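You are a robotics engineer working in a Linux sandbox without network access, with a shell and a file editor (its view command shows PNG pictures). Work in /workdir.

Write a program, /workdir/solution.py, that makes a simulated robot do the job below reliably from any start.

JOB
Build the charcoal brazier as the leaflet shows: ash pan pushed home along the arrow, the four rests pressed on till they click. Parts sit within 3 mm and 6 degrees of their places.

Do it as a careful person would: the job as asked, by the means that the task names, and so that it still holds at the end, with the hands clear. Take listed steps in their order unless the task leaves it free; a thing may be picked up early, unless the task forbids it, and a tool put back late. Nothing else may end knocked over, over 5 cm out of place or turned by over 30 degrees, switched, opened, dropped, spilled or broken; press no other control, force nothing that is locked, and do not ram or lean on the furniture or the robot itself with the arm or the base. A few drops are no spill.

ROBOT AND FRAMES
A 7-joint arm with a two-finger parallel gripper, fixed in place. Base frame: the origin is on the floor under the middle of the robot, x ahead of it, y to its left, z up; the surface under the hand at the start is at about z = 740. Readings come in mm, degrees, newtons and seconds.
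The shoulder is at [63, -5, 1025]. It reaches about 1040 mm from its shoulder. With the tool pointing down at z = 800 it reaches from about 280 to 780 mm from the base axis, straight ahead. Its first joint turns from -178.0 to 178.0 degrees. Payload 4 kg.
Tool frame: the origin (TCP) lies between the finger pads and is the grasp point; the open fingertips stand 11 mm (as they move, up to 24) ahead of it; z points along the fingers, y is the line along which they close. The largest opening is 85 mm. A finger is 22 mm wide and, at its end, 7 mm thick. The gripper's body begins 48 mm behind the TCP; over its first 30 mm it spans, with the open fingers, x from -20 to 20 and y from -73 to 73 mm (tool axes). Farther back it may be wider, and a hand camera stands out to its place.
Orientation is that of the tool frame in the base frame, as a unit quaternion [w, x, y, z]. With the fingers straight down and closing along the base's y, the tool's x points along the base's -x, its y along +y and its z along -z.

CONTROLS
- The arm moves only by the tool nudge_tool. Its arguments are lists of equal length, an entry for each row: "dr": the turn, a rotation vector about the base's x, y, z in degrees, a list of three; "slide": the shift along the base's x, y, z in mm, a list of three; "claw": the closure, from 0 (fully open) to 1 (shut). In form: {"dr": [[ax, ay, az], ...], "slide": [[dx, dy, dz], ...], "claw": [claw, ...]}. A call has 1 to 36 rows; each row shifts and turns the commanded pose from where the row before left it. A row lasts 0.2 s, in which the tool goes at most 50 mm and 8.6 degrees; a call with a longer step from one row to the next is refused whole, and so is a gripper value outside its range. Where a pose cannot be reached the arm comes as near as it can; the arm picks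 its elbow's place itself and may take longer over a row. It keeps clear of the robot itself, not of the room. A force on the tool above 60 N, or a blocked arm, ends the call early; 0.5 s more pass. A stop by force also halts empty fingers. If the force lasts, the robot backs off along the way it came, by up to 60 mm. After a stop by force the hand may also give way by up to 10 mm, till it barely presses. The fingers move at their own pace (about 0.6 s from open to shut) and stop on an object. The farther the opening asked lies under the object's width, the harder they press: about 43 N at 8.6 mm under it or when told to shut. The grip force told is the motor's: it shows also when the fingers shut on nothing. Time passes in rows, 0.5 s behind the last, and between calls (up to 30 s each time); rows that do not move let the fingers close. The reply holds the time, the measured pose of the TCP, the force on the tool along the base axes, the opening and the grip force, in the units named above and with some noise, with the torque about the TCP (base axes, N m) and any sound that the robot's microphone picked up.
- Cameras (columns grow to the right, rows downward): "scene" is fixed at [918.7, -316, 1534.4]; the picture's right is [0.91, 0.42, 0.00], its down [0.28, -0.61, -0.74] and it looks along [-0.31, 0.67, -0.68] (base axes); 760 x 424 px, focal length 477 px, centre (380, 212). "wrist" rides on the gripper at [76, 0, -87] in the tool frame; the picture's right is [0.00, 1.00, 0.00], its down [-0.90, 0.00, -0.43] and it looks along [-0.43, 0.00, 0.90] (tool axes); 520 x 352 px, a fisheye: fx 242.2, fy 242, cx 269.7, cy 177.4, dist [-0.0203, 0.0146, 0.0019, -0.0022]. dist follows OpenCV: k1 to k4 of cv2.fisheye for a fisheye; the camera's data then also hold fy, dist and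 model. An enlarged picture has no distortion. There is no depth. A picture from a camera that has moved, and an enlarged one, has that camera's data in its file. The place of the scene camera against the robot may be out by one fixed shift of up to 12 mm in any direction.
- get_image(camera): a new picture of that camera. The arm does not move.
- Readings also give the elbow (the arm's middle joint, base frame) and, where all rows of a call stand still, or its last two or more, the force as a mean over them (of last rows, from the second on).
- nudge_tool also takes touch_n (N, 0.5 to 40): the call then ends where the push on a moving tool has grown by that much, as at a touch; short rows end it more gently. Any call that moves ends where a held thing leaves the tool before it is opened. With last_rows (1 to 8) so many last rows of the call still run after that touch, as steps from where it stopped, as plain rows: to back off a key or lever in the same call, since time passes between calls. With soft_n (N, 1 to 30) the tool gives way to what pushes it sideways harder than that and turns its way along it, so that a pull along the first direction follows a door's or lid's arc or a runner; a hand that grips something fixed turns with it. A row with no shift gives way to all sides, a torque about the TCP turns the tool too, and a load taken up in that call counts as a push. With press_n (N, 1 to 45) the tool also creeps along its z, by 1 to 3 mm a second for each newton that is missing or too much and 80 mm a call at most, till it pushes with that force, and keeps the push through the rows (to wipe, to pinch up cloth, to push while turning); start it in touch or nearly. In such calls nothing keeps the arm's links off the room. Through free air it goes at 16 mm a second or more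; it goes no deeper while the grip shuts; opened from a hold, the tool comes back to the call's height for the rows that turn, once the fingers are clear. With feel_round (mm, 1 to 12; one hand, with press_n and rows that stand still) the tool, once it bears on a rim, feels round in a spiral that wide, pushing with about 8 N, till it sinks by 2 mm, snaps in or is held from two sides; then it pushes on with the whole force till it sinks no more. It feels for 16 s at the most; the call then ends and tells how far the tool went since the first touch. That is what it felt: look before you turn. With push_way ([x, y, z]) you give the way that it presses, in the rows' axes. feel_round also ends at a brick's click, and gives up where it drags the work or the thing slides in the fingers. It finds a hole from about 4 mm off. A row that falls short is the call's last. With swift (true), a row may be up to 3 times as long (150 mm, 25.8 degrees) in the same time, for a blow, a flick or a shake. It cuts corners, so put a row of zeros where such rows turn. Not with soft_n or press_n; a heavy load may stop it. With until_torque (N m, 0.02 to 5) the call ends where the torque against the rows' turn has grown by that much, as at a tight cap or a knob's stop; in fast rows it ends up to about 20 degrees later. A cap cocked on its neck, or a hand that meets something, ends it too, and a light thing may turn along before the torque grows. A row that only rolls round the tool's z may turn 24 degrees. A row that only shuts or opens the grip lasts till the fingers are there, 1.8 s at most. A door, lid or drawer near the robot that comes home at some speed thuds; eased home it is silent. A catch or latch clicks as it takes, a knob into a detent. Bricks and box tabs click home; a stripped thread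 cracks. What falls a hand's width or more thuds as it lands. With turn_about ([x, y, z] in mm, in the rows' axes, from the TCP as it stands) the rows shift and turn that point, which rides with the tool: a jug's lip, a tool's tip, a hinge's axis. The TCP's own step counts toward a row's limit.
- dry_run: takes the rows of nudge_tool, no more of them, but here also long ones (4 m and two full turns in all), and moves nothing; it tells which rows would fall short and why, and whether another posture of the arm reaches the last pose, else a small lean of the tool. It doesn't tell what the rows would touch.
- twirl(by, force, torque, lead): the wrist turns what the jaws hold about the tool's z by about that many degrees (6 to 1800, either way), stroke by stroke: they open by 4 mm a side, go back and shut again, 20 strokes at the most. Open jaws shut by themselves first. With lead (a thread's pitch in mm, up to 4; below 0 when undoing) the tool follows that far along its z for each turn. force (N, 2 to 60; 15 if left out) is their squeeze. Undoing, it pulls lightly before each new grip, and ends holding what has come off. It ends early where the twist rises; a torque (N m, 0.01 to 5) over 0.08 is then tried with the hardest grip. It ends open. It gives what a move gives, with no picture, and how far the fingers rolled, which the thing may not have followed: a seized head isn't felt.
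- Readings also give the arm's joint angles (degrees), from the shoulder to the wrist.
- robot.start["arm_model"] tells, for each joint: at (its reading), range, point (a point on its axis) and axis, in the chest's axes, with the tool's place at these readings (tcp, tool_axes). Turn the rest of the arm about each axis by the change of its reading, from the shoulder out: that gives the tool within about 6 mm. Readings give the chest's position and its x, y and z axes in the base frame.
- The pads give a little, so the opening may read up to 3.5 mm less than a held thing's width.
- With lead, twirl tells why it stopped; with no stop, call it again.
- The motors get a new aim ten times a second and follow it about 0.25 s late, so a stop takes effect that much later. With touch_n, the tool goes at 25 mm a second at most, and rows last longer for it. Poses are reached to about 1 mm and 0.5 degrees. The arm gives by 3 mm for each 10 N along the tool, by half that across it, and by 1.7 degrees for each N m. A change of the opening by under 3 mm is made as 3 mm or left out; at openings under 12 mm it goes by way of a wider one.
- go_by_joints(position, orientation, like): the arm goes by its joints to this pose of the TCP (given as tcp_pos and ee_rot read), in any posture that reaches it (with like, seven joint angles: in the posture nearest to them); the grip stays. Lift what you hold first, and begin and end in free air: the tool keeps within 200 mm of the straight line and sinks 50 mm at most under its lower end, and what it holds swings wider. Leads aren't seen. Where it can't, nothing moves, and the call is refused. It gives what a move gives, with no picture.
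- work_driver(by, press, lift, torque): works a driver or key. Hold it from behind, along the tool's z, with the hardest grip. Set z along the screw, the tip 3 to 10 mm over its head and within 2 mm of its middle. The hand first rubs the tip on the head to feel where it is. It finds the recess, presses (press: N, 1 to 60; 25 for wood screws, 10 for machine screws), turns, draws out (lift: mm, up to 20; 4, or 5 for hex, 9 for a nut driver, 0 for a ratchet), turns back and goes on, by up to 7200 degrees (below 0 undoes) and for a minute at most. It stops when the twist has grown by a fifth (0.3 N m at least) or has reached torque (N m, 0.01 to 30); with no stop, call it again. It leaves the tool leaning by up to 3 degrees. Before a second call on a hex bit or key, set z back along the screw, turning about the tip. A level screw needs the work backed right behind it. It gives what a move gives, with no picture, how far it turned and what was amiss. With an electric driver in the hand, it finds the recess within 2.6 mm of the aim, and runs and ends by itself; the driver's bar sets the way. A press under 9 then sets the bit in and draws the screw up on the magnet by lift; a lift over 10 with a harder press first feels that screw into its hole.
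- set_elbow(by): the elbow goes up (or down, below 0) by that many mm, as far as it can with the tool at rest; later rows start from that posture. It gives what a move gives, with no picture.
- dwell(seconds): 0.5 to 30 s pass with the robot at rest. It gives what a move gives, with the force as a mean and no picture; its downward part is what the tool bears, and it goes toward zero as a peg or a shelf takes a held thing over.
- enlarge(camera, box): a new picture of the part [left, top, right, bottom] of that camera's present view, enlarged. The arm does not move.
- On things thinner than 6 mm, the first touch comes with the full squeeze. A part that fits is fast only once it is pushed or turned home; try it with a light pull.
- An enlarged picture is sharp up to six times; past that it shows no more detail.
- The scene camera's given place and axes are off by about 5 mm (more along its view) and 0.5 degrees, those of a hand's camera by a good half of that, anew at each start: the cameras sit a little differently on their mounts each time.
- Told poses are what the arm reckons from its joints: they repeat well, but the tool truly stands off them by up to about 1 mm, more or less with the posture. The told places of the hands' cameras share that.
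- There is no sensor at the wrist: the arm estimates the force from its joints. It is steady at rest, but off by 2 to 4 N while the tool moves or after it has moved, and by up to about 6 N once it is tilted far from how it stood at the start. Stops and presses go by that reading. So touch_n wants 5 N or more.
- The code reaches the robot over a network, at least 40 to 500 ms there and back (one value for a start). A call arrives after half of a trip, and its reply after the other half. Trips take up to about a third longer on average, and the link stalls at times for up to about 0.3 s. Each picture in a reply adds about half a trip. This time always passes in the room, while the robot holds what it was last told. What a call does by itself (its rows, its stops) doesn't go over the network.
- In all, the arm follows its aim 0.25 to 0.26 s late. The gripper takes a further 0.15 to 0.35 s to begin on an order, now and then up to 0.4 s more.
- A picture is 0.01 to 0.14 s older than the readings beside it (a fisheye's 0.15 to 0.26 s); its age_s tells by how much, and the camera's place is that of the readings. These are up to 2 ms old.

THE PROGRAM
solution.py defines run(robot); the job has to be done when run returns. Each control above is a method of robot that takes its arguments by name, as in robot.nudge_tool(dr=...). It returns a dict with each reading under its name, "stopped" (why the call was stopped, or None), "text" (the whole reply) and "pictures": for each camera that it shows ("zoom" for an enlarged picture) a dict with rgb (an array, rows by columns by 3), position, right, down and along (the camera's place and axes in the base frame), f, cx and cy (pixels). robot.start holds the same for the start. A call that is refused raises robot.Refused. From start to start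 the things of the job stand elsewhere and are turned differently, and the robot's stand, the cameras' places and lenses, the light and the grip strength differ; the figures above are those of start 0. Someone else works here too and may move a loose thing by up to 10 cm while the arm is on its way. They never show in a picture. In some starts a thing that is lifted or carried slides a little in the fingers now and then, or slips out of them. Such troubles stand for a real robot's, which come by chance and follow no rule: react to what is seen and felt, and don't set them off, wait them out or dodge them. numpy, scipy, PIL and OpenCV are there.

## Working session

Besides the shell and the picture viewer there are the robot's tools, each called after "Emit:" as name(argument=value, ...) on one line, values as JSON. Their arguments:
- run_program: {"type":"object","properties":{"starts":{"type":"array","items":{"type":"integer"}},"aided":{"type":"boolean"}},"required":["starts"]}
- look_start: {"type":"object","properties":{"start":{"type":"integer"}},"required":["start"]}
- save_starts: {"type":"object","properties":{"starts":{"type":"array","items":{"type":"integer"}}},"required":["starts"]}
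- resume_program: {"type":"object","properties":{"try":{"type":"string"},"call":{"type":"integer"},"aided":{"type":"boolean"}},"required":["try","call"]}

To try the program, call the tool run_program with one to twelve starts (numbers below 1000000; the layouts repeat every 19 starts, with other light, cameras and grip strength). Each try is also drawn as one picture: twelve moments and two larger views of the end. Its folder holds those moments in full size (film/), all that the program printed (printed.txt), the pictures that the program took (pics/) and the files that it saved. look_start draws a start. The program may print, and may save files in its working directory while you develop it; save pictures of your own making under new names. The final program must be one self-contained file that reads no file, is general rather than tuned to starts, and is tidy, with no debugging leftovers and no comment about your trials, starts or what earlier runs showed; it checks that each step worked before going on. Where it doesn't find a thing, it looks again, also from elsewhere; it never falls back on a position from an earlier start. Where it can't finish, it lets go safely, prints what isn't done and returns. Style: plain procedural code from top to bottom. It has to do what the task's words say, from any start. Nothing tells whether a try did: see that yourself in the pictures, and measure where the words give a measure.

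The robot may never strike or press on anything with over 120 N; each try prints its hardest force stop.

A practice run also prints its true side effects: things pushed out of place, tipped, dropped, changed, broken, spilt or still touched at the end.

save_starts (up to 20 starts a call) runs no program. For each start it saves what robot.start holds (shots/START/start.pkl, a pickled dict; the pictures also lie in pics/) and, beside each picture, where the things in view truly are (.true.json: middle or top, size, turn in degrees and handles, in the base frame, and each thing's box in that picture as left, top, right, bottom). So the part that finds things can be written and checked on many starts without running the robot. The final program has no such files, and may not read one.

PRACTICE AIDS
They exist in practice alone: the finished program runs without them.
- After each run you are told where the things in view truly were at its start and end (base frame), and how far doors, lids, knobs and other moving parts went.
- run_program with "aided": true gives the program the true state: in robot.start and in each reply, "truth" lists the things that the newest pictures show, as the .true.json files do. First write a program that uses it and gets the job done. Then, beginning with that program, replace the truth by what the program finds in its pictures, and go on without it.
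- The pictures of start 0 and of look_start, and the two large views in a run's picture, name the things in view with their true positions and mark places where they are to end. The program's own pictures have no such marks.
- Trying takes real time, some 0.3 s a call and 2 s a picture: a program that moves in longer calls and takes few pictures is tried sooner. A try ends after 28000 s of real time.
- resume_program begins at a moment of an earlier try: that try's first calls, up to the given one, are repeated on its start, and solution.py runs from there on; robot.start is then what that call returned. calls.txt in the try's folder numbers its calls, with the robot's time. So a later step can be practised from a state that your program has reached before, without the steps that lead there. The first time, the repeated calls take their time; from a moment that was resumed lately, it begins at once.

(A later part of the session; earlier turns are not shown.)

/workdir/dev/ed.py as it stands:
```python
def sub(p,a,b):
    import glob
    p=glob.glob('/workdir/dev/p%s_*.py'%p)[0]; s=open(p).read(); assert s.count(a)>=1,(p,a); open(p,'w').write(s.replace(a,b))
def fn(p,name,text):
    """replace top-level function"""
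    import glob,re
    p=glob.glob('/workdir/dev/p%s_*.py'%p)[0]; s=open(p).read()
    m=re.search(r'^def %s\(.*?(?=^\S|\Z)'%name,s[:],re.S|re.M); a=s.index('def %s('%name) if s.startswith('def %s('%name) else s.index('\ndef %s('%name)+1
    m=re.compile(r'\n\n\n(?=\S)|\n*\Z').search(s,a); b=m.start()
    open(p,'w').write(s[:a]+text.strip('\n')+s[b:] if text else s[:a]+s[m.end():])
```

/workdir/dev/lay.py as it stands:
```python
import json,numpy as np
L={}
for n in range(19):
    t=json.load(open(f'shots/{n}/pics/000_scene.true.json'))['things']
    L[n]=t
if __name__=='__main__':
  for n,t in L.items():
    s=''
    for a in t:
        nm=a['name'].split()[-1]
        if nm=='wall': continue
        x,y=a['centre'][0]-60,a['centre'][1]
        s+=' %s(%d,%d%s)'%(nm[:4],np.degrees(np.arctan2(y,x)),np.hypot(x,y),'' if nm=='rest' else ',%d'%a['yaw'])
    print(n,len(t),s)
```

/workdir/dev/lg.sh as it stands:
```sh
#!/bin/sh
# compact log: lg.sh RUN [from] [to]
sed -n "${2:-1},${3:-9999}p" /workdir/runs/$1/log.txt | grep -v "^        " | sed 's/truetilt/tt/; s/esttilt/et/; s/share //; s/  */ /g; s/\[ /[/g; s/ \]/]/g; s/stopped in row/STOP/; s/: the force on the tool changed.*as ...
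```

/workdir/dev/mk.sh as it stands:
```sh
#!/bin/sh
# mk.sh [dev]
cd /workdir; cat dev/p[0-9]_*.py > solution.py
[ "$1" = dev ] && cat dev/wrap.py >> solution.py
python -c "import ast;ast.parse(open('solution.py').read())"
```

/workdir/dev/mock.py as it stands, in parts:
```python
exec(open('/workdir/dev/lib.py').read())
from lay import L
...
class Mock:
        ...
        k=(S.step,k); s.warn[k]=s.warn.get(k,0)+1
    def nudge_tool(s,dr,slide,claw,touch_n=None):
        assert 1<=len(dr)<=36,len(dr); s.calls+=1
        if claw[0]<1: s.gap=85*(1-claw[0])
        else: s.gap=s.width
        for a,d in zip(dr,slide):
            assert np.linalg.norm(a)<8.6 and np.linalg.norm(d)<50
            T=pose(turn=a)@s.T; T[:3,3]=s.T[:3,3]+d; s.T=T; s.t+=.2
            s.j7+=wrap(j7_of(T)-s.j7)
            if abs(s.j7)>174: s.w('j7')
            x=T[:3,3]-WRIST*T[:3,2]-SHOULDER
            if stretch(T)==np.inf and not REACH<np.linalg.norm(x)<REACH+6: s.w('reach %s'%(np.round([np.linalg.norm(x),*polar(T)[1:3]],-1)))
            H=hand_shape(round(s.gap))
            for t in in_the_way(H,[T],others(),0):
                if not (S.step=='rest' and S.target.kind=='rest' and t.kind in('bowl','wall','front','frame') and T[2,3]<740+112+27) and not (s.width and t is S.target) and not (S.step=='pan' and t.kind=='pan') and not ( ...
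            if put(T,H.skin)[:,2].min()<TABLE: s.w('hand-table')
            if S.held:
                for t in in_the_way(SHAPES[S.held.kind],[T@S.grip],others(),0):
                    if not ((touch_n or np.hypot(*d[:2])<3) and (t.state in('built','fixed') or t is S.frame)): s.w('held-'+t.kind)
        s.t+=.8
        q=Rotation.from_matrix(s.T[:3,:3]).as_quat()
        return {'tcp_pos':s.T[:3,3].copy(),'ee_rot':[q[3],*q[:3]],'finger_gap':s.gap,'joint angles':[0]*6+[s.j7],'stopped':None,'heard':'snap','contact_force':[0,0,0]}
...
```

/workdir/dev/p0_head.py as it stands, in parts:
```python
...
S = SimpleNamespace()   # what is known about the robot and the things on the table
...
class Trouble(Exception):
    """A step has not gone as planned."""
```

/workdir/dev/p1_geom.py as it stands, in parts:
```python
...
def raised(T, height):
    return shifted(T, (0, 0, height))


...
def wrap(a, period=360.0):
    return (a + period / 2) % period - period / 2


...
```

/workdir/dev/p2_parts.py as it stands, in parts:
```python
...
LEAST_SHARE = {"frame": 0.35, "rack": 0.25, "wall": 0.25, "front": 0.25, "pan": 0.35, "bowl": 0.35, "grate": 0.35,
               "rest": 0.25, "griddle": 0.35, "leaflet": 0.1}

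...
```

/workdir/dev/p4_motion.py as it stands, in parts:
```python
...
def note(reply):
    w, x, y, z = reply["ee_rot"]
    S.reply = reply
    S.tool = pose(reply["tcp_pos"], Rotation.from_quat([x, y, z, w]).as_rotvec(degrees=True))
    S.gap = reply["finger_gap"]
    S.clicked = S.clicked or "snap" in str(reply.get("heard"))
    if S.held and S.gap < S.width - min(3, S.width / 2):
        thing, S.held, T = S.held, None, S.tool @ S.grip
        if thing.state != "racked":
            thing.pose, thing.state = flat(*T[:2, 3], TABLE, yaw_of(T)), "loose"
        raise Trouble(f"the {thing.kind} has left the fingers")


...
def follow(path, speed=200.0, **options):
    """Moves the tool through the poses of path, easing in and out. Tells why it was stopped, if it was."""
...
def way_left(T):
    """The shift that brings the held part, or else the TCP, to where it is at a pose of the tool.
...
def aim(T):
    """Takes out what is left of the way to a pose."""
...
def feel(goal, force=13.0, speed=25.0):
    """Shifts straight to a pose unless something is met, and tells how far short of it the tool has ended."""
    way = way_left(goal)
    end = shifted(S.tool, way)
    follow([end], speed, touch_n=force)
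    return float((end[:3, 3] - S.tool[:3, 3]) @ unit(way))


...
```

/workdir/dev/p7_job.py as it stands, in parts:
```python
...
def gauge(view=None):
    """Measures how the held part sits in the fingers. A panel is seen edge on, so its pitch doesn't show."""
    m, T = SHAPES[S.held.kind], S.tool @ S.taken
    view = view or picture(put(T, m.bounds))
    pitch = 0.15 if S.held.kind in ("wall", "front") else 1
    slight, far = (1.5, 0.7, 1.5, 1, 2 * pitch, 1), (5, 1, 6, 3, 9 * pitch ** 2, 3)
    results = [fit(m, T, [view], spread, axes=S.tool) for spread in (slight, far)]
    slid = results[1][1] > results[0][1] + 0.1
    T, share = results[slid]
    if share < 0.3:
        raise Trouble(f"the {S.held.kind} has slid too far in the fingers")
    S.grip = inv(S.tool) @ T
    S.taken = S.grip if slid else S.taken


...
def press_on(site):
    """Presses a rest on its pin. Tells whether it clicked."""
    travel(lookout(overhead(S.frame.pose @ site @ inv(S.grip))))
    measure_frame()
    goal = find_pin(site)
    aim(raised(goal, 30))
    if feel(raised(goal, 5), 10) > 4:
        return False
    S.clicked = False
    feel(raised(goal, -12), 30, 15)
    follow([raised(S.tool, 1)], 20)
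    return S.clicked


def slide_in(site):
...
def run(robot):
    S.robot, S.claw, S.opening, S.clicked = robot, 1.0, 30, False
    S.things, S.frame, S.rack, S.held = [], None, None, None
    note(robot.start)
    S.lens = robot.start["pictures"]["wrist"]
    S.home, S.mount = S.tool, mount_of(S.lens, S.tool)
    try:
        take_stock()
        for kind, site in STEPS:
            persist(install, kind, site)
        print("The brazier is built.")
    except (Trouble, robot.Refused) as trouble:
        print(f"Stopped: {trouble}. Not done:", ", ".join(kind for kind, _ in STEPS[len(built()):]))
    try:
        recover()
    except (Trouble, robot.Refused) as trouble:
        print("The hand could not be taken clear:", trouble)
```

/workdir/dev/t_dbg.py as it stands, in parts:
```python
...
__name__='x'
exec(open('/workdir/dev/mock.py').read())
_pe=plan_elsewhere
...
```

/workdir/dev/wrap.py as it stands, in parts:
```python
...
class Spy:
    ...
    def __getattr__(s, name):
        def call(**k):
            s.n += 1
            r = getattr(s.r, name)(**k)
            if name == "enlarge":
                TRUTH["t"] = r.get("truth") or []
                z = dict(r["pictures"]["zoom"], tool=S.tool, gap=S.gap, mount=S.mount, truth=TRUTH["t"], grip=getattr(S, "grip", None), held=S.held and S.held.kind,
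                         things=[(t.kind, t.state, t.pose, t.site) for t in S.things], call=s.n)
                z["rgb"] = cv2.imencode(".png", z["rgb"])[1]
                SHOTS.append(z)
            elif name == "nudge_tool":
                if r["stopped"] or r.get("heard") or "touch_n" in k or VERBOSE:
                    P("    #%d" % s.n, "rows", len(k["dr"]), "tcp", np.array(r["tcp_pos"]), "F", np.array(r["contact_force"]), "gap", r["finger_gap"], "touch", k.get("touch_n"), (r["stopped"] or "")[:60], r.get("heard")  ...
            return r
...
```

```bash
cd /workdir; sed -n '329,336p;375,381p;441,448p' runs/016_start42/calls.txt | cut -c1-260; dev/lg.sh 016_start42 | grep -n "left the\|TRUEoff\|grasp" | grep -v "spot" | sed 's/moved.*tt/tt/' | cut -c1-130 | head -50;  dev/lg.sh 016_start42 | tail -62 | grep -v "install\|recover" | head -36; ls runs/016_start42/film
```

```text
329 506.4 s nudge_tool
330 507.8 s nudge_tool
331 509.1 s nudge_tool
332 510.2 s dwell
333 510.4 s enlarge
334 512.8 s nudge_tool
335 514.2 s nudge_tool
336 516.0 s nudge_tool
375 568.3 s nudge_tool
376 569.7 s nudge_tool
377 571.0 s nudge_tool
378 572.2 s dwell
379 572.3 s enlarge
380 574.1 s nudge_tool
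381 575.5 s nudge_tool
441 658.5 s nudge_tool
442 660.5 s nudge_tool
443 661.8 s nudge_tool
444 663.0 s dwell
445 663.1 s enlarge
446 665.5 s nudge_tool
447 668.6 s nudge_tool
448 669.9 s nudge_tool
10: 84 grasp frame True gap 20.1 lean 0 j7 36
18: 108 grasp wall True gap 1.9 lean 0 j7 74
19: 110 gauge pic12 [0.71, 0.77] tt 0 et 0.0 TRUEoff [0.5 1. 0.1]
22: 120 gauge pic14 [0.85, 0.86] tt 0 et 0.2 TRUEoff [0.6 -0.2 0.2]
31: 145 grasp wall True gap 1.9 lean 0 j7 75
32: 148 gauge pic17 [0.73, 0.78] tt 0 et 0.2 TRUEoff [0.9 0.8 -0.4]
35: 156 gauge pic19 [0.81, 0.85] tt 0 et 0.2 TRUEoff [0.6 0.5 0.4]
44: 180 grasp wall True gap 1.9 lean 24 j7 106
45: 182 gauge pic22 [0.92, 0.93] tt 0 et 1.2 TRUEoff [0.4 0.9 -0.8]
48: 191 gauge pic24 [0.95, 0.95] tt 1 et 0.4 TRUEoff [0.4 1.2 0.1]
57: 217 grasp front True gap 1.9 lean 0 j7 71
58: 219 gauge pic27 [0.66, 0.85] tt 0 et 0.1 TRUEoff [-0.6 0.5 -1.8]
61: 229 gauge pic29 [0.73, 0.79] tt 0 et 0.4 TRUEoff [-0.6 -0.1 -2.1]
77: 261 grasp pan True gap 2.8 lean 8 j7 38
78: 263 !! move #161 the pan has left the fingers
91: 284 grasp pan True gap 2.8 lean 8 j7 38
92: 286 gauge pic37 [0.77, 0.77] tt 0 et 0.3 TRUEoff [1.6 0.3 -0.5]
95: 297 gauge pic39 [0.82, 0.81] tt 0 et 0.5 TRUEoff [-0.2 -1.2 0.3]
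98: 305 gauge pic40 [0.82, 0.83] tt 0 et 0.7 TRUEoff [-0.3 -0.5 0.4]
116: 352 grasp bowl True gap 4.0 lean 0 j7 100
117: 355 gauge pic44 [0.73, 0.72] tt 1 et 1.2 TRUEoff [-0.9 0.2 0.4]
120: 363 gauge pic46 [0.7, 0.69] tt 0 et 0.2 TRUEoff [-0.3 0.2 1.1]
132: 394 grasp grate True gap 16.1 lean 0 j7 16
133: 397 gauge pic50 [0.58, 0.62] tt 0 et 0.9 TRUEoff [0.2 -0.7 0.]
136: 405 gauge pic52 [0.74, 0.73] tt 1 et 0.7 TRUEoff [0.1 -0.1 0.]
146: 434 grasp rest True gap 25.7 lean 12 j7 48
147: 436 gauge pic56 [0.94, 0.95] tt 0 et 0.2 TRUEoff [0.8 0.2 -0.7]
149: 445 gauge pic58 [0.93, 0.93] tt 0 et 0.2 TRUEoff [0.6 -0.2 -1.1]
156: 459 gauge pic60 [0.9, 0.9] tt 2 et 2.6 TRUEoff [0.3 -0.3 -0.6]
163: 474 gauge pic62 [0.92, 0.92] tt 0 et 0.6 TRUEoff [0.6 -0.3 -0.5]
179: 508 grasp rest True gap 25.1 lean 12 j7 50
180: 510 gauge pic65 [0.9, 0.9] tt 0 et 0.1 TRUEoff [1.3 0.1 -0.5]
181: 510 #334 rows 7 tcp [360.2 297.7 918.6] F [-0.8 0.5 -1.2] gap 0.0 touch None STOP 7: the held thing left the tool; the comman
182: 513 !! move #334 the rest has left the fingers
190: 529 grasp rest True gap 25.7 lean 12 j7 31
191: 531 gauge pic68 [0.86, 0.87] tt 0 et 0.2 TRUEoff [1.8 -0.1 -0.8]
193: 541 gauge pic70 [0.9, 0.9] tt 0 et 0.1 TRUEoff [1.5 -0.7 -1.6]
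207: 570 grasp rest True gap 25.1 lean 0 j7 -20
208: 572 gauge pic74 [0.87, 0.84] tt 0 et 0.2 TRUEoff [0.6 -0.9 -1.7]
209: 572 #380 rows 7 tcp [72.2 660. 874.8] F [0.1 0.7 0.5] gap 0.0 touch None STOP 5: the held thing left the tool; the commande 
210: 574 !! move #380 the rest has left the fingers
219: 592 grasp rest True gap 25.1 lean 12 j7 -18
220: 594 gauge pic77 [0.34, 0.33] tt 90 et 1.1 TRUEoff [3.6 -0.6 0.7]
222: 603 gauge pic79 [0.33, 0.39] tt 89 et 0.9 TRUEoff [3.2 -0.2 1.5]
227: 614 gauge pic81 [0.4, 0.39] tt 89 et 0.4 TRUEoff [3.9 0. 1.]
232: 623 gauge pic83 [0.34, 0.35] tt 90 et 0.2 TRUEoff [3.5 0.5 1.1]
247: 660 grasp rest True gap 25.7 lean 0 j7 44
248: 663 gauge pic86 [0.84, 0.85] tt 0 et 0.3 TRUEoff [0.8 0.5 -1.3]
249: 666 #447 rows 16 tcp [555.7 431.5 925.1] F [-0.3 0.1 -0.5] gap 0.0 touch None STOP 13: the held thing left the tool; the comm
250: 669 !! move #447 the rest has left the fingers
 872 find_pin pic115 0.84 off [1.3 1.3]
 875 #599 rows 6 tcp [483.6 310.1 894.] F [-1.7 0.3 1.] gap 25.1 touch 10 STOP 6 touch much a 
 877 feel short 9.2
 880 confirm frame True pic116 [0.8] err [-1.5 -1.3 -2.] yaw -0.4 tt 0 et 0.0
 884 gauge pic117 [0.39, 0.38] moved [0.4 -0.5 -0.7 0.4 -3.3 -0.2] err [-3.4 -3.9 2.5] yaw 0.0 tt 92 et 5.5 TRUEoff [4.2 -0. 2.7]
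 884 find_pin pic117 0.96 off [1.2 0.9]
 886 #609 rows 6 tcp [482.6 309. 893.5] F [-1.5 -0.1 -0.2] gap 25.1 touch 10 STOP 6 touch much a 
 888 feel short 9.4
 891 confirm frame True pic118 [0.76] err [-1.2 -1.4 -2.] yaw -0.5 tt 0 et 0.0
 894 gauge pic119 [0.35, 0.33] moved [-0.9 -0.2 -0.6 0.6 0.9 0.2] err [-3.5 -4.6 1.7] yaw 0.0 tt 88 et 4.2 TRUEoff [4.5 -0.1 2.6]
 894 find_pin pic119 0.95 off [0.7 1.]
 896 #618 rows 6 tcp [483.3 310.2 893.8] F [-0.7 0.6 0.2] gap 25.1 touch 10 STOP 6 touch much a 
 898 feel short 8.4
 898 set_down #618
 905 #622 rows 7 tcp [120.3 673. 768.7] F [-0.6 0.5 1.6] gap 25.1 touch 13.0 
 907 feel short 1.7
 915 confirm rest True pic120 [0.65] err [-1.9 -4.1 0.7] yaw -0.0 tt 90 et 0.0
 921 spot rest True pic121 [0.28, 0.29] err [-3.9 -4. 0.7] yaw -0.0 tt 90 et 0.0
 922 #635 rows 9 tcp [119.4 673.1 766.9] F [-0.4 0.3 -0.7] gap 44.3 touch 13.0 
 925 feel short -1.1
 927 grasp rest True gap 25.1 lean 12 j7 -25
 929 gauge pic122 [0.32, 0.39] moved [-0.3 -0.4 -1.6 0.1 -2.5 0.1] err [-3. -5.5 1.3] yaw 0.0 tt 90 et 2.3 TRUEoff [4.9 -0.5 1.]
 932 #641 rows 14 tcp [351.4 524.7 927.3] F [-0.9 0.8 -0.4] gap 0.0 touch None STOP 8: the held thing left the tool; the commande thud
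 934 !! move #641 the rest has left the fingers
 939 confirm frame True pic123 [0.81] err [-0.5 -2. -2.] yaw -0.6 tt 0 et 0.0
 939 confirm rest False pic123 [0.06] err [5. 31.7 0.8] yaw -0.0 tt 90 et 0.0
 939 spot rest True pic123 [0.63] err [-4.8 -3.1 0.7] yaw -0.0 tt 90 et 0.0
 945 spot rest True pic124 [0.3, 0.25] err [-2.8 -5.3 0.8] yaw -0.0 tt 90 et 0.0
 947 #652 rows 8 tcp [344.5 489.3 766.9] F [-0.9 0.6 1.1] gap 44.3 touch 13.0 
 949 feel short 0.0
 951 !! grasp #653 the fingers have not closed on the rest
 957 confirm frame True pic125 [0.74] err [-0.8 -2. -2.] yaw -0.4 tt 0 et 0.0
 957 confirm rest True pic125 [0.52] err [-2.4 -6. 0.8] yaw -0.0 tt 90 et 0.0
 964 spot rest True pic126 [0.3, 0.25] err [-2.8 -4.6 0.7] yaw -0.0 tt 90 et 0.0
 965 #665 rows 9 tcp [344.9 489.8 766.4] F [-0.1 0.8 0.1] gap 44.0 touch 13.0 
 967 feel short 0.1
00_0s.png
01_39s.png
02_95s.png
03_118s.png
04_173s.png
05_242s.png
06_341s.png
07_473s.png
08_647s.png
09_757s.png
10_885s.png
11_1010s.png
```

View /workdir/runs/016_start42/film.png

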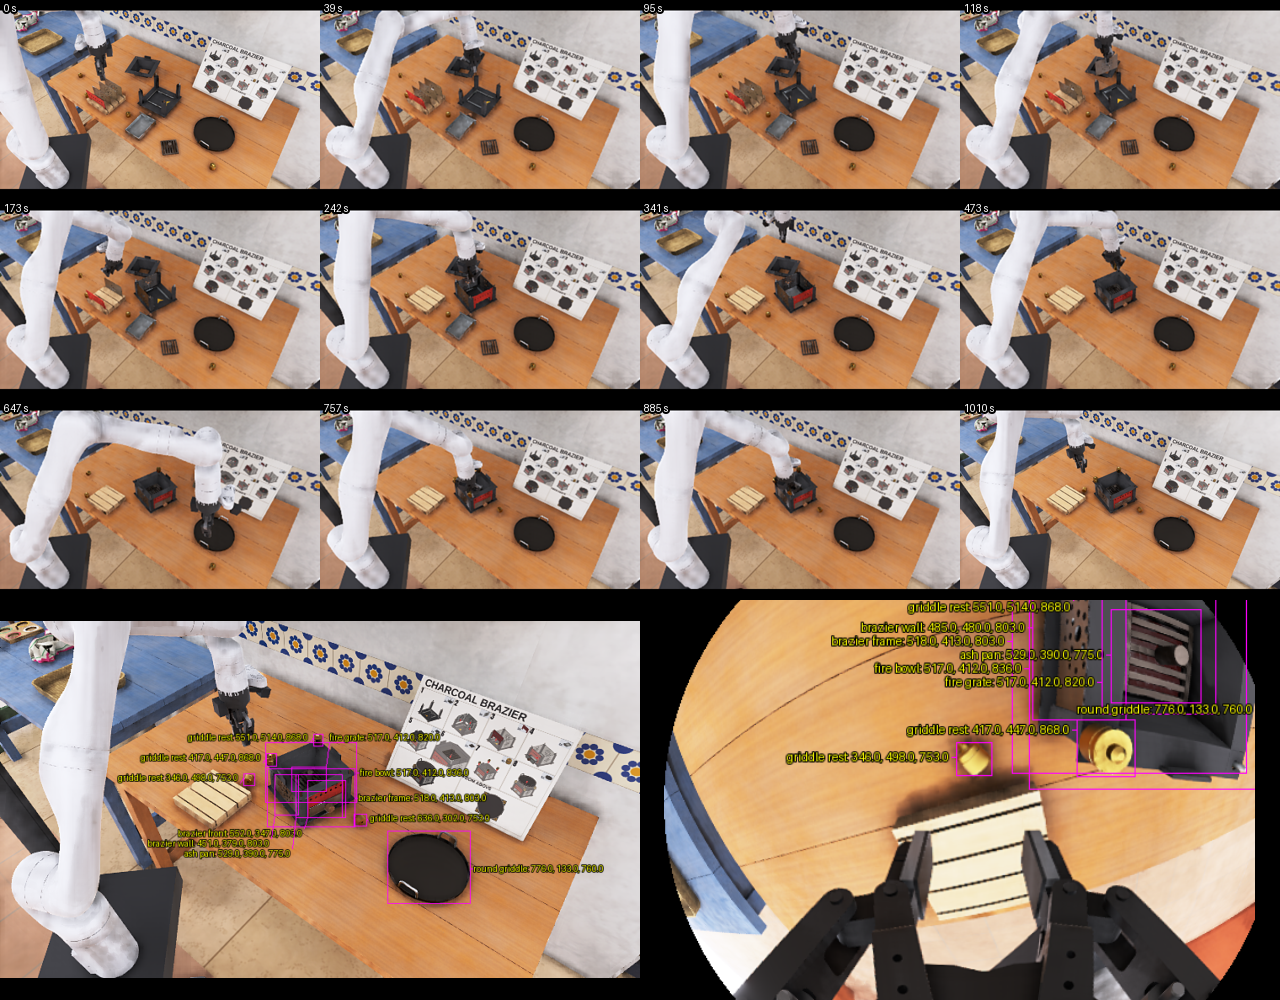

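```bash
cd /workdir
cat > solution.py <<'E'
import numpy as np
def run(robot):
    def show(t,r): print(t,round(r['time_s'],1),r['tcp_pos'],r['contact_force'],r['finger_gap'],r.get('heard'),'|',r['stopped'])
    show('start',robot.start)
    z=[[0,0,0]]
    r=robot.nudge_tool(dr=z*2,slide=[[1.5,-1,-6]]*2,claw=[1]*2); show('near',r)
    r=robot.nudge_tool(dr=z*5,slide=z*5,claw=[1]*5,press_n=33,feel_round=4,push_way=[0,0,-1]); show('press',r); print(r['text'][:1500])
    r=robot.dwell(seconds=.5); show('dwell',r)
    r=robot.nudge_tool(dr=z,slide=[[0,0,5]],claw=[1]); show('up',r)
    r=robot.dwell(seconds=.5); show('dwell',r)
    r=robot.nudge_tool(dr=z,slide=z,claw=[.5]); show('open',r)
    r=robot.nudge_tool(dr=z*3,slide=[[0,0,15]]*3,claw=[.5]*3); show('away',r)
    r=robot.get_image(camera='wrist'); print([t for t in r['truth'] if 'rest' in t['name']])
E
```

```text
(no output)
```

Emit:
resume_program(try="016_start40", call=251, aided=true)

```text
start 40: the program ran to its end; ended at 379 s after 8 calls; force stops 0; side effects: none; picture: runs/017_start40/film.png
truly, at the start (base frame, mm): brazier frame middle [573.0, 303.0, 803.0], turned 22.0 degrees; brazier front middle [200.0, 313.0, 793.0], turned -45.0 degrees; brazier wall middle [228.0, 342.0, 793.0], turned -45.0 degrees; brazier wall middle [259.0, 373.0, 793.0], turned -45.0 degrees; brazier wall middle [287.0, 401.0, 793.0], turned -45.0 degrees; ash pan middle [436.0, 161.0, 757.0], turned 53.0 degrees; fire bowl middle [446.0, 548.0, 775.0], turned 119.0 degrees; fire grate middle [680.0, -112.0, 756.0], turned 18.0 degrees; round griddle middle [750.0, 106.0, 760.0], turned 51.0 degrees; griddle rest middle [295.0, 465.0, 755.0], turned 132.0 degrees; griddle rest middle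 [157.0, 429.0, 755.0], turned 122.0 degrees; griddle rest middle [242.0, 569.0, 755.0], turned -110.0 degrees; griddle rest middle [495.0, 52.0, 755.0], turned -125.0 degrees
truly, at the end (base frame, mm): brazier frame middle [573.0, 303.0, 803.0], turned 22.0 degrees; brazier front middle [600.0, 233.0, 803.0], turned -158.0 degrees; brazier wall middle [643.0, 331.0, 803.0], turned -68.0 degrees; ash pan middle [583.0, 278.0, 775.0], turned 22.0 degrees; fire bowl middle [573.0, 304.0, 836.0], turned 22.0 degrees; fire grate middle [574.0, 304.0, 820.0], turned 22.0 degrees; round griddle middle [750.0, 106.0, 760.0], turned 51.0 degrees; griddle rest middle [614.0, 400.0, 868.0], turned 123.0 degrees; griddle rest middle [157.0, 429.0, 755.0], turned 122.0 degrees; griddle rest middle [242.0, 569.0, 755.0], turned -110.0 degrees; griddle rest middle [495.0, 52.0, 755.0], turned -125.0 degrees; charcoal brazier leaflet middle [882.0, 342.0, 873.0], turned -44.0 degrees
start 364.9 [611.9, 397.7, 908.7] [-1.9, -1.5, 0.3] 25.2 None | None
near 365.9 [614.9, 395.0, 897.0] [-0.7, -0.8, 2.2] 25.2 None | None
press 372.5 [611.7, 397.1, 878.0] [-0.8, -2.4, -2.2] 25.2 snap | stopped in row 5: it sank and bears again, or is held from two sides; the commanded pose is now the measured one
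time_s: 372.5
tcp_pos: [611.7, 397.1, 878.0]
ee_rot: [-0.049, 0.895, 0.43, 0.107]
contact_force: [-0.8, -2.4, -2.2]
mean force: [0.19, -1.13, 8.47]
ft_torque: [0.11, -0.3, 0.01]
finger_gap: 25.2
gripper_force: 30.7
joint angles: [36.9, 49.3, 6.4, 63.2, -10.6, 55.2, 23.1]
elbow: [319.2, 188.0, 1298.1]
joints allow a turn about the tool's z of: [220.0, -180.0]
the tool went since the first touch: [-3.6, 1.8, -15.4]
chest position: [0.0, 0.1, 1024.9]
chest axes: [[1.0, 0.0, 0.0], [0.0, 1.0, 0.0], [0.0, 0.0, 1.0]]
heard: snap
stopped in row 5: it sank and bears again, or is held from two sides; the commanded pose is now the measured one
dwell 373.6 [611.7, 397.1, 878.0] [-1.4, -2.5, -2.9] 25.2 None | None
up 374.3 [611.7, 397.1, 878.0] [1.7, -0.3, -11.9] 25.2 None | None
dwell 375.4 [611.7, 397.1, 878.0] [0.2, -1.5, -12.8] 25.2 None | None
open 377.5 [612.0, 397.3, 878.6] [1.0, -2.1, 1.0] 42.4 None | None
away 378.7 [612.0, 396.7, 929.0] [-0.1, -0.5, 0.5] 42.4 None | None
[{'name': 'griddle rest', 'centre': [614.0, 400.0, 868.0], 'size': [26.0, 26.0, 31.0], 'yaw': 123.0, 'tilt': 0, 'foot_top_z': [852.0, 883.0]}, {'name': 'griddle rest', 'centre': [157.0, 429.0, 755.0], 'size': [26.0, 26.0, 31.0], 'yaw': 122.0, 'tilt': 0, 'foot_top_z': [740.0, 771.0]}, {'name': 'griddle rest', 'centre': [242.0, 569.0, 755.0], 'size': [26.0, 26.0, 31.0], 'yaw': -110.0, 'tilt': 0, 'foot_top_z': [740.0, 771.0]}, {'name': 'griddle rest', 'centre': [495.0, 52.0, 755.0], 'size': [26.0, 26.0, 31.0], 'yaw': -125.0, 'tilt': 0, 'foot_top_z': [740.0, 771.0]}]
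```

```bash
cd /workdir; python - <<'E'
import sys; sys.path.insert(0,'/workdir/dev')
from ed import *
sub(7,'''    aim(raised(goal, 30))
    if feel(raised(goal, 5), 10) > 4:
        return False
    S.clicked = False
    feel(raised(goal, -12), 30, 15)
    follow([raised(S.tool, 1)], 20)
    return S.clicked
''','''    aim(raised(goal, 30))
    if feel(raised(goal, 17)) > 5:
        return False
    still = [[0, 0, 0]] * 5
    note(S.robot.nudge_tool(dr=still, slide=still, claw=[S.claw] * 5, press_n=36, push_way=[0, 0, -1], feel_round=4))
    if "snap" in str(S.reply.get("heard")):
        return True
    return way_left(goal)[2] > -3 and feel(raised(S.tool, 5), 10) > 3
''')
sub(7,'''"""Presses a rest on its pin. Tells whether it clicked."""''','''"""Presses a rest on its pin. Tells whether it clicked, or else holds against a light pull."""''')
sub(4,'''    S.clicked = S.clicked or "snap" in str(reply.get("heard"))
''','')
sub(7,"S.robot, S.claw, S.opening, S.clicked = robot, 1.0, 30, False","S.robot, S.claw, S.opening = robot, 1.0, 30")
sub(2,'''"rest": 0.25, "griddle"''','''"rest": 0.45, "griddle"''')
sub(7,"    if share < 0.3:\n        raise Trouble(f\"the {S.held.kind} has slid","    if share < max(0.3, LEAST_SHARE[S.held.kind]):\n        raise Trouble(f\"the {S.held.kind} has slid")
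s=open('/workdir/dev/wrap.py').read()
s=s.replace('or "touch_n" in k or','or "touch_n" in k or "press_n" in k or')
open('/workdir/dev/wrap.py','w').write(s)
s=open('/workdir/dev/mock.py').read()
s=s.replace("touch_n=None):","touch_n=None,**k):")
open('/workdir/dev/mock.py','w').write(s)
E
dev/mk.sh dev
```

```text
(no output)
```

Emit:
run_program(starts=[38,39,41,43,44,45], aided=true)

```text
start 38: the program ran to its end; ended at 386 s after 154 calls; force stops 0; side effects: none; picture: runs/018_start38/film.png
truly, at the start (base frame, mm): brazier frame middle [604.0, 405.0, 803.0], turned -129.0 degrees; brazier front middle [235.0, 419.0, 793.0], turned -45.0 degrees; brazier wall middle [264.0, 448.0, 793.0], turned -45.0 degrees; brazier wall middle [295.0, 479.0, 793.0], turned -45.0 degrees; brazier wall middle [323.0, 507.0, 793.0], turned -45.0 degrees; ash pan middle [436.0, 265.0, 757.0], turned -163.0 degrees; fire bowl middle [486.0, 707.0, 775.0], turned 108.0 degrees; fire grate middle [675.0, 39.0, 756.0], turned 53.0 degrees; round griddle middle [760.0, 220.0, 760.0], turned -64.0 degrees; griddle rest middle [278.0, 682.0, 755.0], turned 168.0 degrees; griddle rest middle [228.0, 644.0, 755.0], turned -14.0 degrees; griddle rest middle [434.0, 497.0, 755.0], turned -117.0 degrees; griddle rest middle [558.0, 94.0, 755.0], turned 9.0 degrees
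truly, at the end (base frame, mm): brazier frame middle [668.0, 453.0, 803.0], turned -61.0 degrees; brazier front middle [235.0, 419.0, 793.0], turned -45.0 degrees; brazier wall middle [266.0, 449.0, 793.0], turned -45.0 degrees; brazier wall middle [295.0, 479.0, 793.0], turned -45.0 degrees; brazier wall middle [323.0, 507.0, 793.0], turned -45.0 degrees; ash pan middle [436.0, 265.0, 757.0], turned -163.0 degrees; fire bowl middle [486.0, 707.0, 775.0], turned 108.0 degrees; fire grate middle [675.0, 39.0, 756.0], turned 53.0 degrees; round griddle middle [767.0, 220.0, 760.0], turned -68.0 degrees; griddle rest middle [278.0, 682.0, 755.0], turned 168.0 degrees; griddle rest middle [228.0, 644.0, 755.0], turned -14.0 degrees; griddle rest middle [381.0, 551.0, 755.0], turned -117.0 degrees; griddle rest middle [558.0, 94.0, 755.0], turned 9.0 degrees
Trying again: there is no better place for the pan
Trying again: the frame has left the fingers
Trying again: the frame has left the fingers
Trying again: the frame was not where it had been
Trying again: something is under the wall
Trying again: something is under the wall
Trying again: the frame has left the fingers
Trying again: the frame was not where it had been
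Stopped: the frame was not where it had been. Not done: wall, wall, wall, front, pan, bowl, grate, rest, rest, rest, rest, griddle

start 39: the program ran to its end; ended at 816 s after 560 calls; force stops 0; side effects: none; picture: runs/018_start39/film.png
truly, at the start (base frame, mm): brazier frame middle [500.0, 496.0, 803.0], turned 46.0 degrees; brazier front middle [165.0, 419.0, 793.0], turned -45.0 degrees; brazier wall middle [193.0, 448.0, 793.0], turned -45.0 degrees; brazier wall middle [224.0, 479.0, 793.0], turned -45.0 degrees; brazier wall middle [252.0, 507.0, 793.0], turned -45.0 degrees; ash pan middle [574.0, 278.0, 757.0], turned -27.0 degrees; fire bowl middle [443.0, 768.0, 775.0], turned -105.0 degrees; fire grate middle [363.0, 348.0, 756.0], turned 12.0 degrees; round griddle middle [782.0, 129.0, 760.0], turned -65.0 degrees; griddle rest middle [44.0, 633.0, 755.0], turned -123.0 degrees; griddle rest middle [201.0, 736.0, 755.0], turned 22.0 degrees; griddle rest middle [336.0, 570.0, 755.0], turned -48.0 degrees; griddle rest middle [558.0, 78.0, 755.0], turned -67.0 degrees
truly, at the end (base frame, mm): brazier frame middle [469.0, 512.0, 803.0], turned 21.0 degrees; brazier front middle [496.0, 442.0, 803.0], turned -159.0 degrees; brazier wall middle [539.0, 539.0, 803.0], turned -68.0 degrees; ash pan middle [479.0, 487.0, 775.0], turned 21.0 degrees; fire bowl middle [469.0, 513.0, 836.0], turned -159.0 degrees; fire grate middle [469.0, 512.0, 820.0], turned 21.0 degrees; round griddle middle [733.0, 119.0, 760.0], turned -73.0 degrees; griddle rest middle [372.0, 554.0, 868.0], turned -131.0 degrees; griddle rest middle [512.0, 609.0, 868.0], turned 14.0 degrees; griddle rest middle [566.0, 469.0, 868.0], turned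 93.0 degrees; griddle rest middle [426.0, 414.0, 869.0], turned -87.0 degrees; charcoal brazier leaflet middle [850.0, 492.0, 873.0], turned -41.0 degrees
Trying again: the griddle has slid too far in the fingers
Trying again: the griddle has slid too far in the fingers
Trying again: the griddle has slid too far in the fingers
Trying again: the griddle has slid too far in the fingers
Trying again: the griddle has slid too far in the fingers
Trying again: the griddle has slid too far in the fingers
Trying again: the griddle has slid too far in the fingers
Trying again: the griddle has slid too far in the fingers
Stopped: the griddle has slid too far in the fingers. Not done: griddle

start 41: the program ran to its end; ended at 783 s after 430 calls; force stops 0; side effects: none; picture: runs/018_start41/film.png
truly, at the start (base frame, mm): brazier frame middle [542.0, 452.0, 803.0], turned -62.0 degrees; brazier front middle [200.0, 455.0, 793.0], turned -45.0 degrees; brazier wall middle [228.0, 483.0, 793.0], turned -45.0 degrees; brazier wall middle [259.0, 514.0, 793.0], turned -45.0 degrees; brazier wall middle [287.0, 542.0, 793.0], turned -45.0 degrees; ash pan middle [372.0, 308.0, 757.0], turned -104.0 degrees; fire bowl middle [470.0, 704.0, 775.0], turned 47.0 degrees; fire grate middle [575.0, 121.0, 756.0], turned 54.0 degrees; round griddle middle [744.0, 255.0, 760.0], turned -151.0 degrees; griddle rest middle [357.0, 564.0, 755.0], turned 38.0 degrees; griddle rest middle [86.0, 639.0, 755.0], turned 154.0 degrees; griddle rest middle [309.0, 424.0, 755.0], turned 78.0 degrees; griddle rest middle [788.0, 75.0, 755.0], turned -135.0 degrees
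truly, at the end (base frame, mm): brazier frame middle [565.0, 403.0, 803.0], turned -18.0 degrees; brazier front middle [541.0, 333.0, 803.0], turned 162.0 degrees; brazier wall middle [635.0, 379.0, 803.0], turned -108.0 degrees; ash pan middle [556.0, 379.0, 775.0], turned -18.0 degrees; fire bowl middle [565.0, 404.0, 836.0], turned -19.0 degrees; round griddle middle [565.0, 405.0, 894.0], turned 162.0 degrees; griddle rest middle [518.0, 498.0, 868.0], turned 50.0 degrees; griddle rest middle [470.0, 356.0, 868.0], turned 165.0 degrees; griddle rest middle [612.0, 309.0, 868.0], turned 29.0 degrees; griddle rest middle [660.0, 451.0, 868.0], turned -123.0 degrees; charcoal brazier leaflet middle [851.0, 506.0, 873.0], turned -46.0 degrees
The brazier is built.

start 43: the program ran to its end; ended at 713 s after 488 calls; force stops 0; side effects: none; picture: runs/018_start43/film.png
truly, at the start (base frame, mm): brazier frame middle [665.0, 15.0, 803.0], turned -101.0 degrees; brazier front middle [413.0, 280.0, 793.0], turned -90.0 degrees; brazier wall middle [453.0, 280.0, 793.0], turned -90.0 degrees; brazier wall middle [497.0, 280.0, 793.0], turned -90.0 degrees; brazier wall middle [537.0, 280.0, 793.0], turned -90.0 degrees; ash pan middle [459.0, -98.0, 757.0], turned -15.0 degrees; fire bowl middle [839.0, 336.0, 775.0], turned -178.0 degrees; fire grate middle [469.0, -302.0, 756.0], turned -87.0 degrees; round griddle middle [650.0, -367.0, 760.0], turned -169.0 degrees; griddle rest middle [427.0, 446.0, 755.0], turned 102.0 degrees; griddle rest middle [495.0, 474.0, 755.0], turned 152.0 degrees; griddle rest middle [633.0, 197.0, 755.0], turned -49.0 degrees; griddle rest middle [408.0, -434.0, 755.0], turned 88.0 degrees
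truly, at the end (base frame, mm): brazier frame middle [664.0, 12.0, 803.0], turned -102.0 degrees; brazier front middle [591.0, 28.0, 803.0], turned -102.0 degrees; brazier wall middle [649.0, -61.0, 803.0], turned 168.0 degrees; ash pan middle [638.0, 19.0, 775.0], turned -102.0 degrees; fire bowl middle [663.0, 14.0, 836.0], turned 78.0 degrees; round griddle middle [663.0, 13.0, 894.0], turned -98.0 degrees; griddle rest middle [606.0, 101.0, 868.0], turned 90.0 degrees; griddle rest middle [752.0, 70.0, 868.0], turned 136.0 degrees; griddle rest middle [722.0, -76.0, 868.0], turned -64.0 degrees; griddle rest middle [575.0, -46.0, 868.0], turned 65.0 degrees; charcoal brazier leaflet middle [932.0, -164.0, 873.0], turned -94.0 degrees
Trying again: the rest has slid too far in the fingers
Trying again: the griddle has left the fingers
The brazier is built.

start 44: the program ran to its end; ended at 728 s after 390 calls; force stops 0; side effects: none; picture: runs/018_start44/film.png
truly, at the start (base frame, mm): brazier frame middle [582.0, 363.0, 803.0], turned -49.0 degrees; brazier front middle [200.0, 384.0, 793.0], turned -45.0 degrees; brazier wall middle [228.0, 412.0, 793.0], turned -45.0 degrees; brazier wall middle [259.0, 443.0, 793.0], turned -45.0 degrees; brazier wall middle [287.0, 472.0, 793.0], turned -45.0 degrees; ash pan middle [456.0, 216.0, 757.0], turned 32.0 degrees; fire bowl middle [451.0, 628.0, 775.0], turned 135.0 degrees; fire grate middle [655.0, -41.0, 756.0], turned 178.0 degrees; round griddle middle [755.0, 154.0, 760.0], turned -22.0 degrees; griddle rest middle [438.0, 405.0, 755.0], turned -111.0 degrees; griddle rest middle [307.0, 772.0, 755.0], turned -74.0 degrees; griddle rest middle [145.0, 579.0, 755.0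], turned 147.0 degrees; griddle rest middle [565.0, 95.0, 755.0], turned -79.0 degrees
truly, at the end (base frame, mm): brazier frame middle [551.0, 360.0, 803.0], turned -33.0 degrees; brazier wall middle [488.0, 401.0, 803.0], turned -123.0 degrees; ash pan middle [537.0, 337.0, 775.0], turned -33.0 degrees; fire bowl middle [550.0, 361.0, 836.0], turned 147.0 degrees; fire grate middle [550.0, 360.0, 820.0], turned 146.0 degrees; round griddle middle [755.0, 154.0, 760.0], turned -22.0 degrees; griddle rest middle [529.0, 463.0, 868.0], turned -109.0 degrees; griddle rest middle [307.0, 772.0, 755.0], turned -74.0 degrees; griddle rest middle [447.0, 337.0, 869.0], turned 141.0 degrees; griddle rest middle [655.0, 381.0, 868.0], turned -82.0 degrees; charcoal brazier leaflet middle [824.0, 439.0, 873.0], turned -47.0 degrees
Trying again: the rest is not where it was left
Trying again: the rest is not where it was left
Trying again: the rest is not where it was left
Trying again: the rest is not where it was left
Trying again: the rest is not where it was left
Trying again: the rest is not where it was left
Trying again: the rest is not where it was left
Trying again: the rest is not where it was left
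Stopped: the rest is not where it was left. Not done: rest, rest, griddle

start 45: the program ran to its end; ended at 432 s after 307 calls; force stops 0; side effects: none; picture: runs/018_start45/film.png
truly, at the start (base frame, mm): brazier frame middle [507.0, 187.0, 803.0], turned 131.0 degrees; brazier front middle [271.0, 243.0, 793.0], turned -45.0 degrees; brazier wall middle [299.0, 271.0, 793.0], turned -45.0 degrees; brazier wall middle [330.0, 302.0, 793.0], turned -45.0 degrees; brazier wall middle [358.0, 330.0, 793.0], turned -45.0 degrees; ash pan middle [660.0, 42.0, 757.0], turned -46.0 degrees; fire bowl middle [547.0, 457.0, 775.0], turned -44.0 degrees; fire grate middle [773.0, -245.0, 756.0], turned 50.0 degrees; round griddle middle [869.0, -96.0, 760.0], turned -52.0 degrees; griddle rest middle [395.0, 479.0, 755.0], turned -150.0 degrees; griddle rest middle [361.0, 398.0, 755.0], turned 54.0 degrees; griddle rest middle [306.0, 472.0, 755.0], turned -26.0 degrees; griddle rest middle [689.0, -62.0, 755.0], turned 59.0 degrees
truly, at the end (base frame, mm): brazier frame middle [479.0, 156.0, 803.0], turned 133.0 degrees; brazier wall middle [530.0, 101.0, 803.0], turned -137.0 degrees; brazier wall middle [424.0, 104.0, 803.0], turned -47.0 degrees; ash pan middle [498.0, 175.0, 775.0], turned 133.0 degrees; fire bowl middle [480.0, 156.0, 836.0], turned -47.0 degrees; fire grate middle [773.0, -245.0, 756.0], turned 50.0 degrees; round griddle middle [869.0, -96.0, 760.0], turned -52.0 degrees; griddle rest middle [306.0, 472.0, 755.0], turned -26.0 degrees; griddle rest middle [689.0, -62.0, 755.0], turned 59.0 degrees
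Trying again: a pose was not reached
Trying again: a pose was not reached
Trying again: a pose was not reached
Trying again: a pose was not reached
Trying again: a pose was not reached
Trying again: a pose was not reached
Trying again: a pose was not reached
Trying again: a pose was not reached
Stopped: a pose was not reached. Not done: grate, rest, rest, rest, rest, griddle
```

```bash
cd /workdir; dev/lg.sh 018_start38 | grep -v "confirm \(rest\|pan\|griddle\|bowl\) True" | cut -c1-150 | head -120
```

```text
 42 take_stock 
 42 install ======== wall #24
 59 confirm frame True pic8 [0.65, 0.91, 0.9] err [0.7 -0.7 -2.] yaw -0.6 tt 0 et 0.0
 59 shift frame lifts=False 100mm 15deg blockers ['pan']
 93 confirm frame True pic9 [0.87] err [1.3 0.3 -2.] yaw -0.3 tt 0 et 0.0
 93 !! plan_elsewhere #30 there is no better place for the pan
 93 recover #30
 95 install ======== wall #31
 99 confirm frame True pic10 [0.9] err [0.9 -0.3 -2.] yaw -0.5 tt 0 et 0.0
 99 shift frame lifts=False 100mm 120deg blockers ['rest']
 132 shift rest lifts=True 75mm 0deg blockers []
 140 spot rest True pic12 [0.97, 0.97] err [-0.2 -0.3 -1.2] yaw 0.0 tt 0 et 0.0
 142 #44 rows 9 tcp [433.9 497.4 766.4] F [-0.9 -0.4 1.4] gap 43.9 touch 13.0 
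 144 feel short -0.0
 146 grasp rest True gap 25.9 lean 0 j7 26
 149 gauge pic13 [0.86, 0.82] moved [-0.7 0. -0.2 0.2 -0.1 -0.1] err [0.3 -0.9 -1.5] yaw -0.0 tt 0 et 0.2 TRUEoff [-0. -0.7 -1.7]
 149 set_down #48
 154 #52 rows 7 tcp [381.9 551. 766.5] F [-0.2 -0.1 4.4] gap 25.9 touch 13.0 
 156 feel short 1.5
 160 install ======== wall #54
 165 confirm frame True pic14 [0.91] err [-0.1 -0.3 -2.] yaw -0.4 tt 0 et 0.0
 165 shift frame lifts=False 75mm 120deg blockers []
 202 spot frame True pic15 [0.88, 0.88] err [0.7 -0.3 -2.] yaw -0.4 tt 0 et 0.0
 204 #65 rows 8 tcp [502.3 398.2 847.9] F [0.6 -0.4 2.] gap 43.9 touch 13.0 
 206 feel short -0.3
 208 grasp frame True gap 19.9 lean 0 j7 -53
 208 #67 rows 16 tcp [526.9 327.3 847.9] F [-3.7 -3.1 -1.4] gap 25.7 touch 28 
 212 #68 rows 16 tcp [570.4 332.2 849.9] F [-2.6 -0.9 -0.9] gap 0.0 touch 28 STOP 10: the held thing left the tool; the command 
 215 !! shift #68 the frame has left the fingers
 215 recover #68
 217 install ======== wall #70
 220 confirm frame False pic16 [0.13] err [-105.7 9.3 -2.] yaw 59.5 tt 0 et 0.0
 220 spot frame True pic16 [0.86] err [0.4 -0.5 -2.] yaw -0.0 tt 0 et 0.0
 220 shift frame lifts=False 125mm 75deg blockers []
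 248 spot frame True pic17 [0.9, 0.9] err [1. -0.3 -2.] yaw -0.1 tt 0 et 0.0
 250 #80 rows 8 tcp [578.9 354. 848.7] F [-0.2 -0.2 1.2] gap 43.9 touch 13.0 
 252 feel short -0.2
 254 grasp frame True gap 19.9 lean 0 j7 -15
 254 #82 rows 12 tcp [576.1 322.6 847.9] F [-2. -3.1 -0.9] gap 0.0 touch 28 STOP 12: the held thing left the tool; the command 
 257 !! shift #82 the frame has left the fingers
 257 recover #82
 260 install ======== wall #84
 267 confirm wall True pic18 [0.85] err [1.5 0.5 0.] yaw 0.1 tt 2 et 0.0
 268 #91 rows 9 tcp [269.1 445. 835.] F [0.7 -0.7 1.] gap 21.6 touch 13.0 
 271 feel short 1.1
 272 grasp wall True gap 1.9 lean 24 j7 111
 275 gauge pic19 [0.93, 0.96] moved [0.1 -0.2 0.8 0.1 -0. 0.2] err [0.1 -0.8 -0.5] yaw 0.2 tt 0 et 0.3 TRUEoff [0.9 0.2 0.6]
 275 line_up #95
 284 confirm frame False pic20 [0.12] err [-113. -7.7 -2.] yaw 60.0 tt 0 et 0.0
 284 seek #99
 287 spot frame True pic21 [0.86] err [0.4 -0. -2.] yaw -0.1 tt 0 et 0.0
 287 !! line_up #102 the frame was not where it had been
 287 recover #102
 287 set_down #102
 295 #105 rows 7 tcp [269.6 445.4 853.7] F [0.1 0. -0.6] gap 1.9 touch 13.0 STOP 6 touch much a 
 297 feel short 19.6
 297 !! set_down #105 something is under the wall
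 297 recover #105
 297 set_down #105
 302 #109 rows 7 tcp [270.6 446.2 855.1] F [0.6 -0.4 0.4] gap 1.9 touch 13.0 STOP 6 touch much a 
 304 feel short 20.9
 304 !! set_down #109 something is under the wall
 304 recover #109
 304 set_down #109
 309 #113 rows 7 tcp [269.7 444.8 835.2] F [-0.7 0. 1.3] gap 1.9 touch 13.0 
 311 feel short 1.5
 315 install ======== wall #116
 320 confirm frame True pic22 [0.87] err [-0.3 -1.1 -2.] yaw -0.1 tt 0 et 0.0
 320 shift frame lifts=False 75mm 75deg blockers []
 334 spot frame True pic23 [0.9, 0.89] err [0.4 -0.2 -2.] yaw -0.1 tt 0 et 0.0
 335 #126 rows 9 tcp [586.9 343.1 848.4] F [-1.8 0.1 0.7] gap 43.9 touch 13.0 
 338 feel short 0.1
 339 grasp frame True gap 19.9 lean 0 j7 -4
 339 #128 rows 15 tcp [636.9 331.4 850.5] F [-1.8 -2.8 0.1] gap 0.0 touch 28 STOP 15: the held thing left the tool; the command 
 343 !! shift #128 the frame has left the fingers
 343 recover #128
 346 install ======== wall #130
 352 confirm wall True pic24 [0.96] err [1. -0.5 0.] yaw -0.0 tt 0 et 0.0
 354 #137 rows 9 tcp [269.6 445. 835.] F [-1. 0.9 1.7] gap 21.6 touch 13.0 
 356 feel short 0.8
 358 grasp wall True gap 1.9 lean 24 j7 112
 360 gauge pic25 [0.95, 0.94] moved [0.2 -0.1 0.6 -0.2 -0.1 -0.1] err [0.6 -0.5 0.2] yaw -0.0 tt 0 et 0.4 TRUEoff [0.8 -0. 1.]
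 360 line_up #141
 369 confirm frame False pic26 [0.11] err [-89.8 -37. -2.] yaw 51.8 tt 0 et 0.0
 369 seek #145
 372 spot frame True pic27 [0.89] err [0.3 -0.2 -2.] yaw -0.4 tt 0 et 0.0
 372 !! line_up #148 the frame was not where it had been
 372 recover #148
 372 set_down #148
 380 #151 rows 7 tcp [270.1 445.1 835.2] F [-0.3 0.5 2.9] gap 1.9 touch 13.0 
 382 feel short 1.3
 386 END
```

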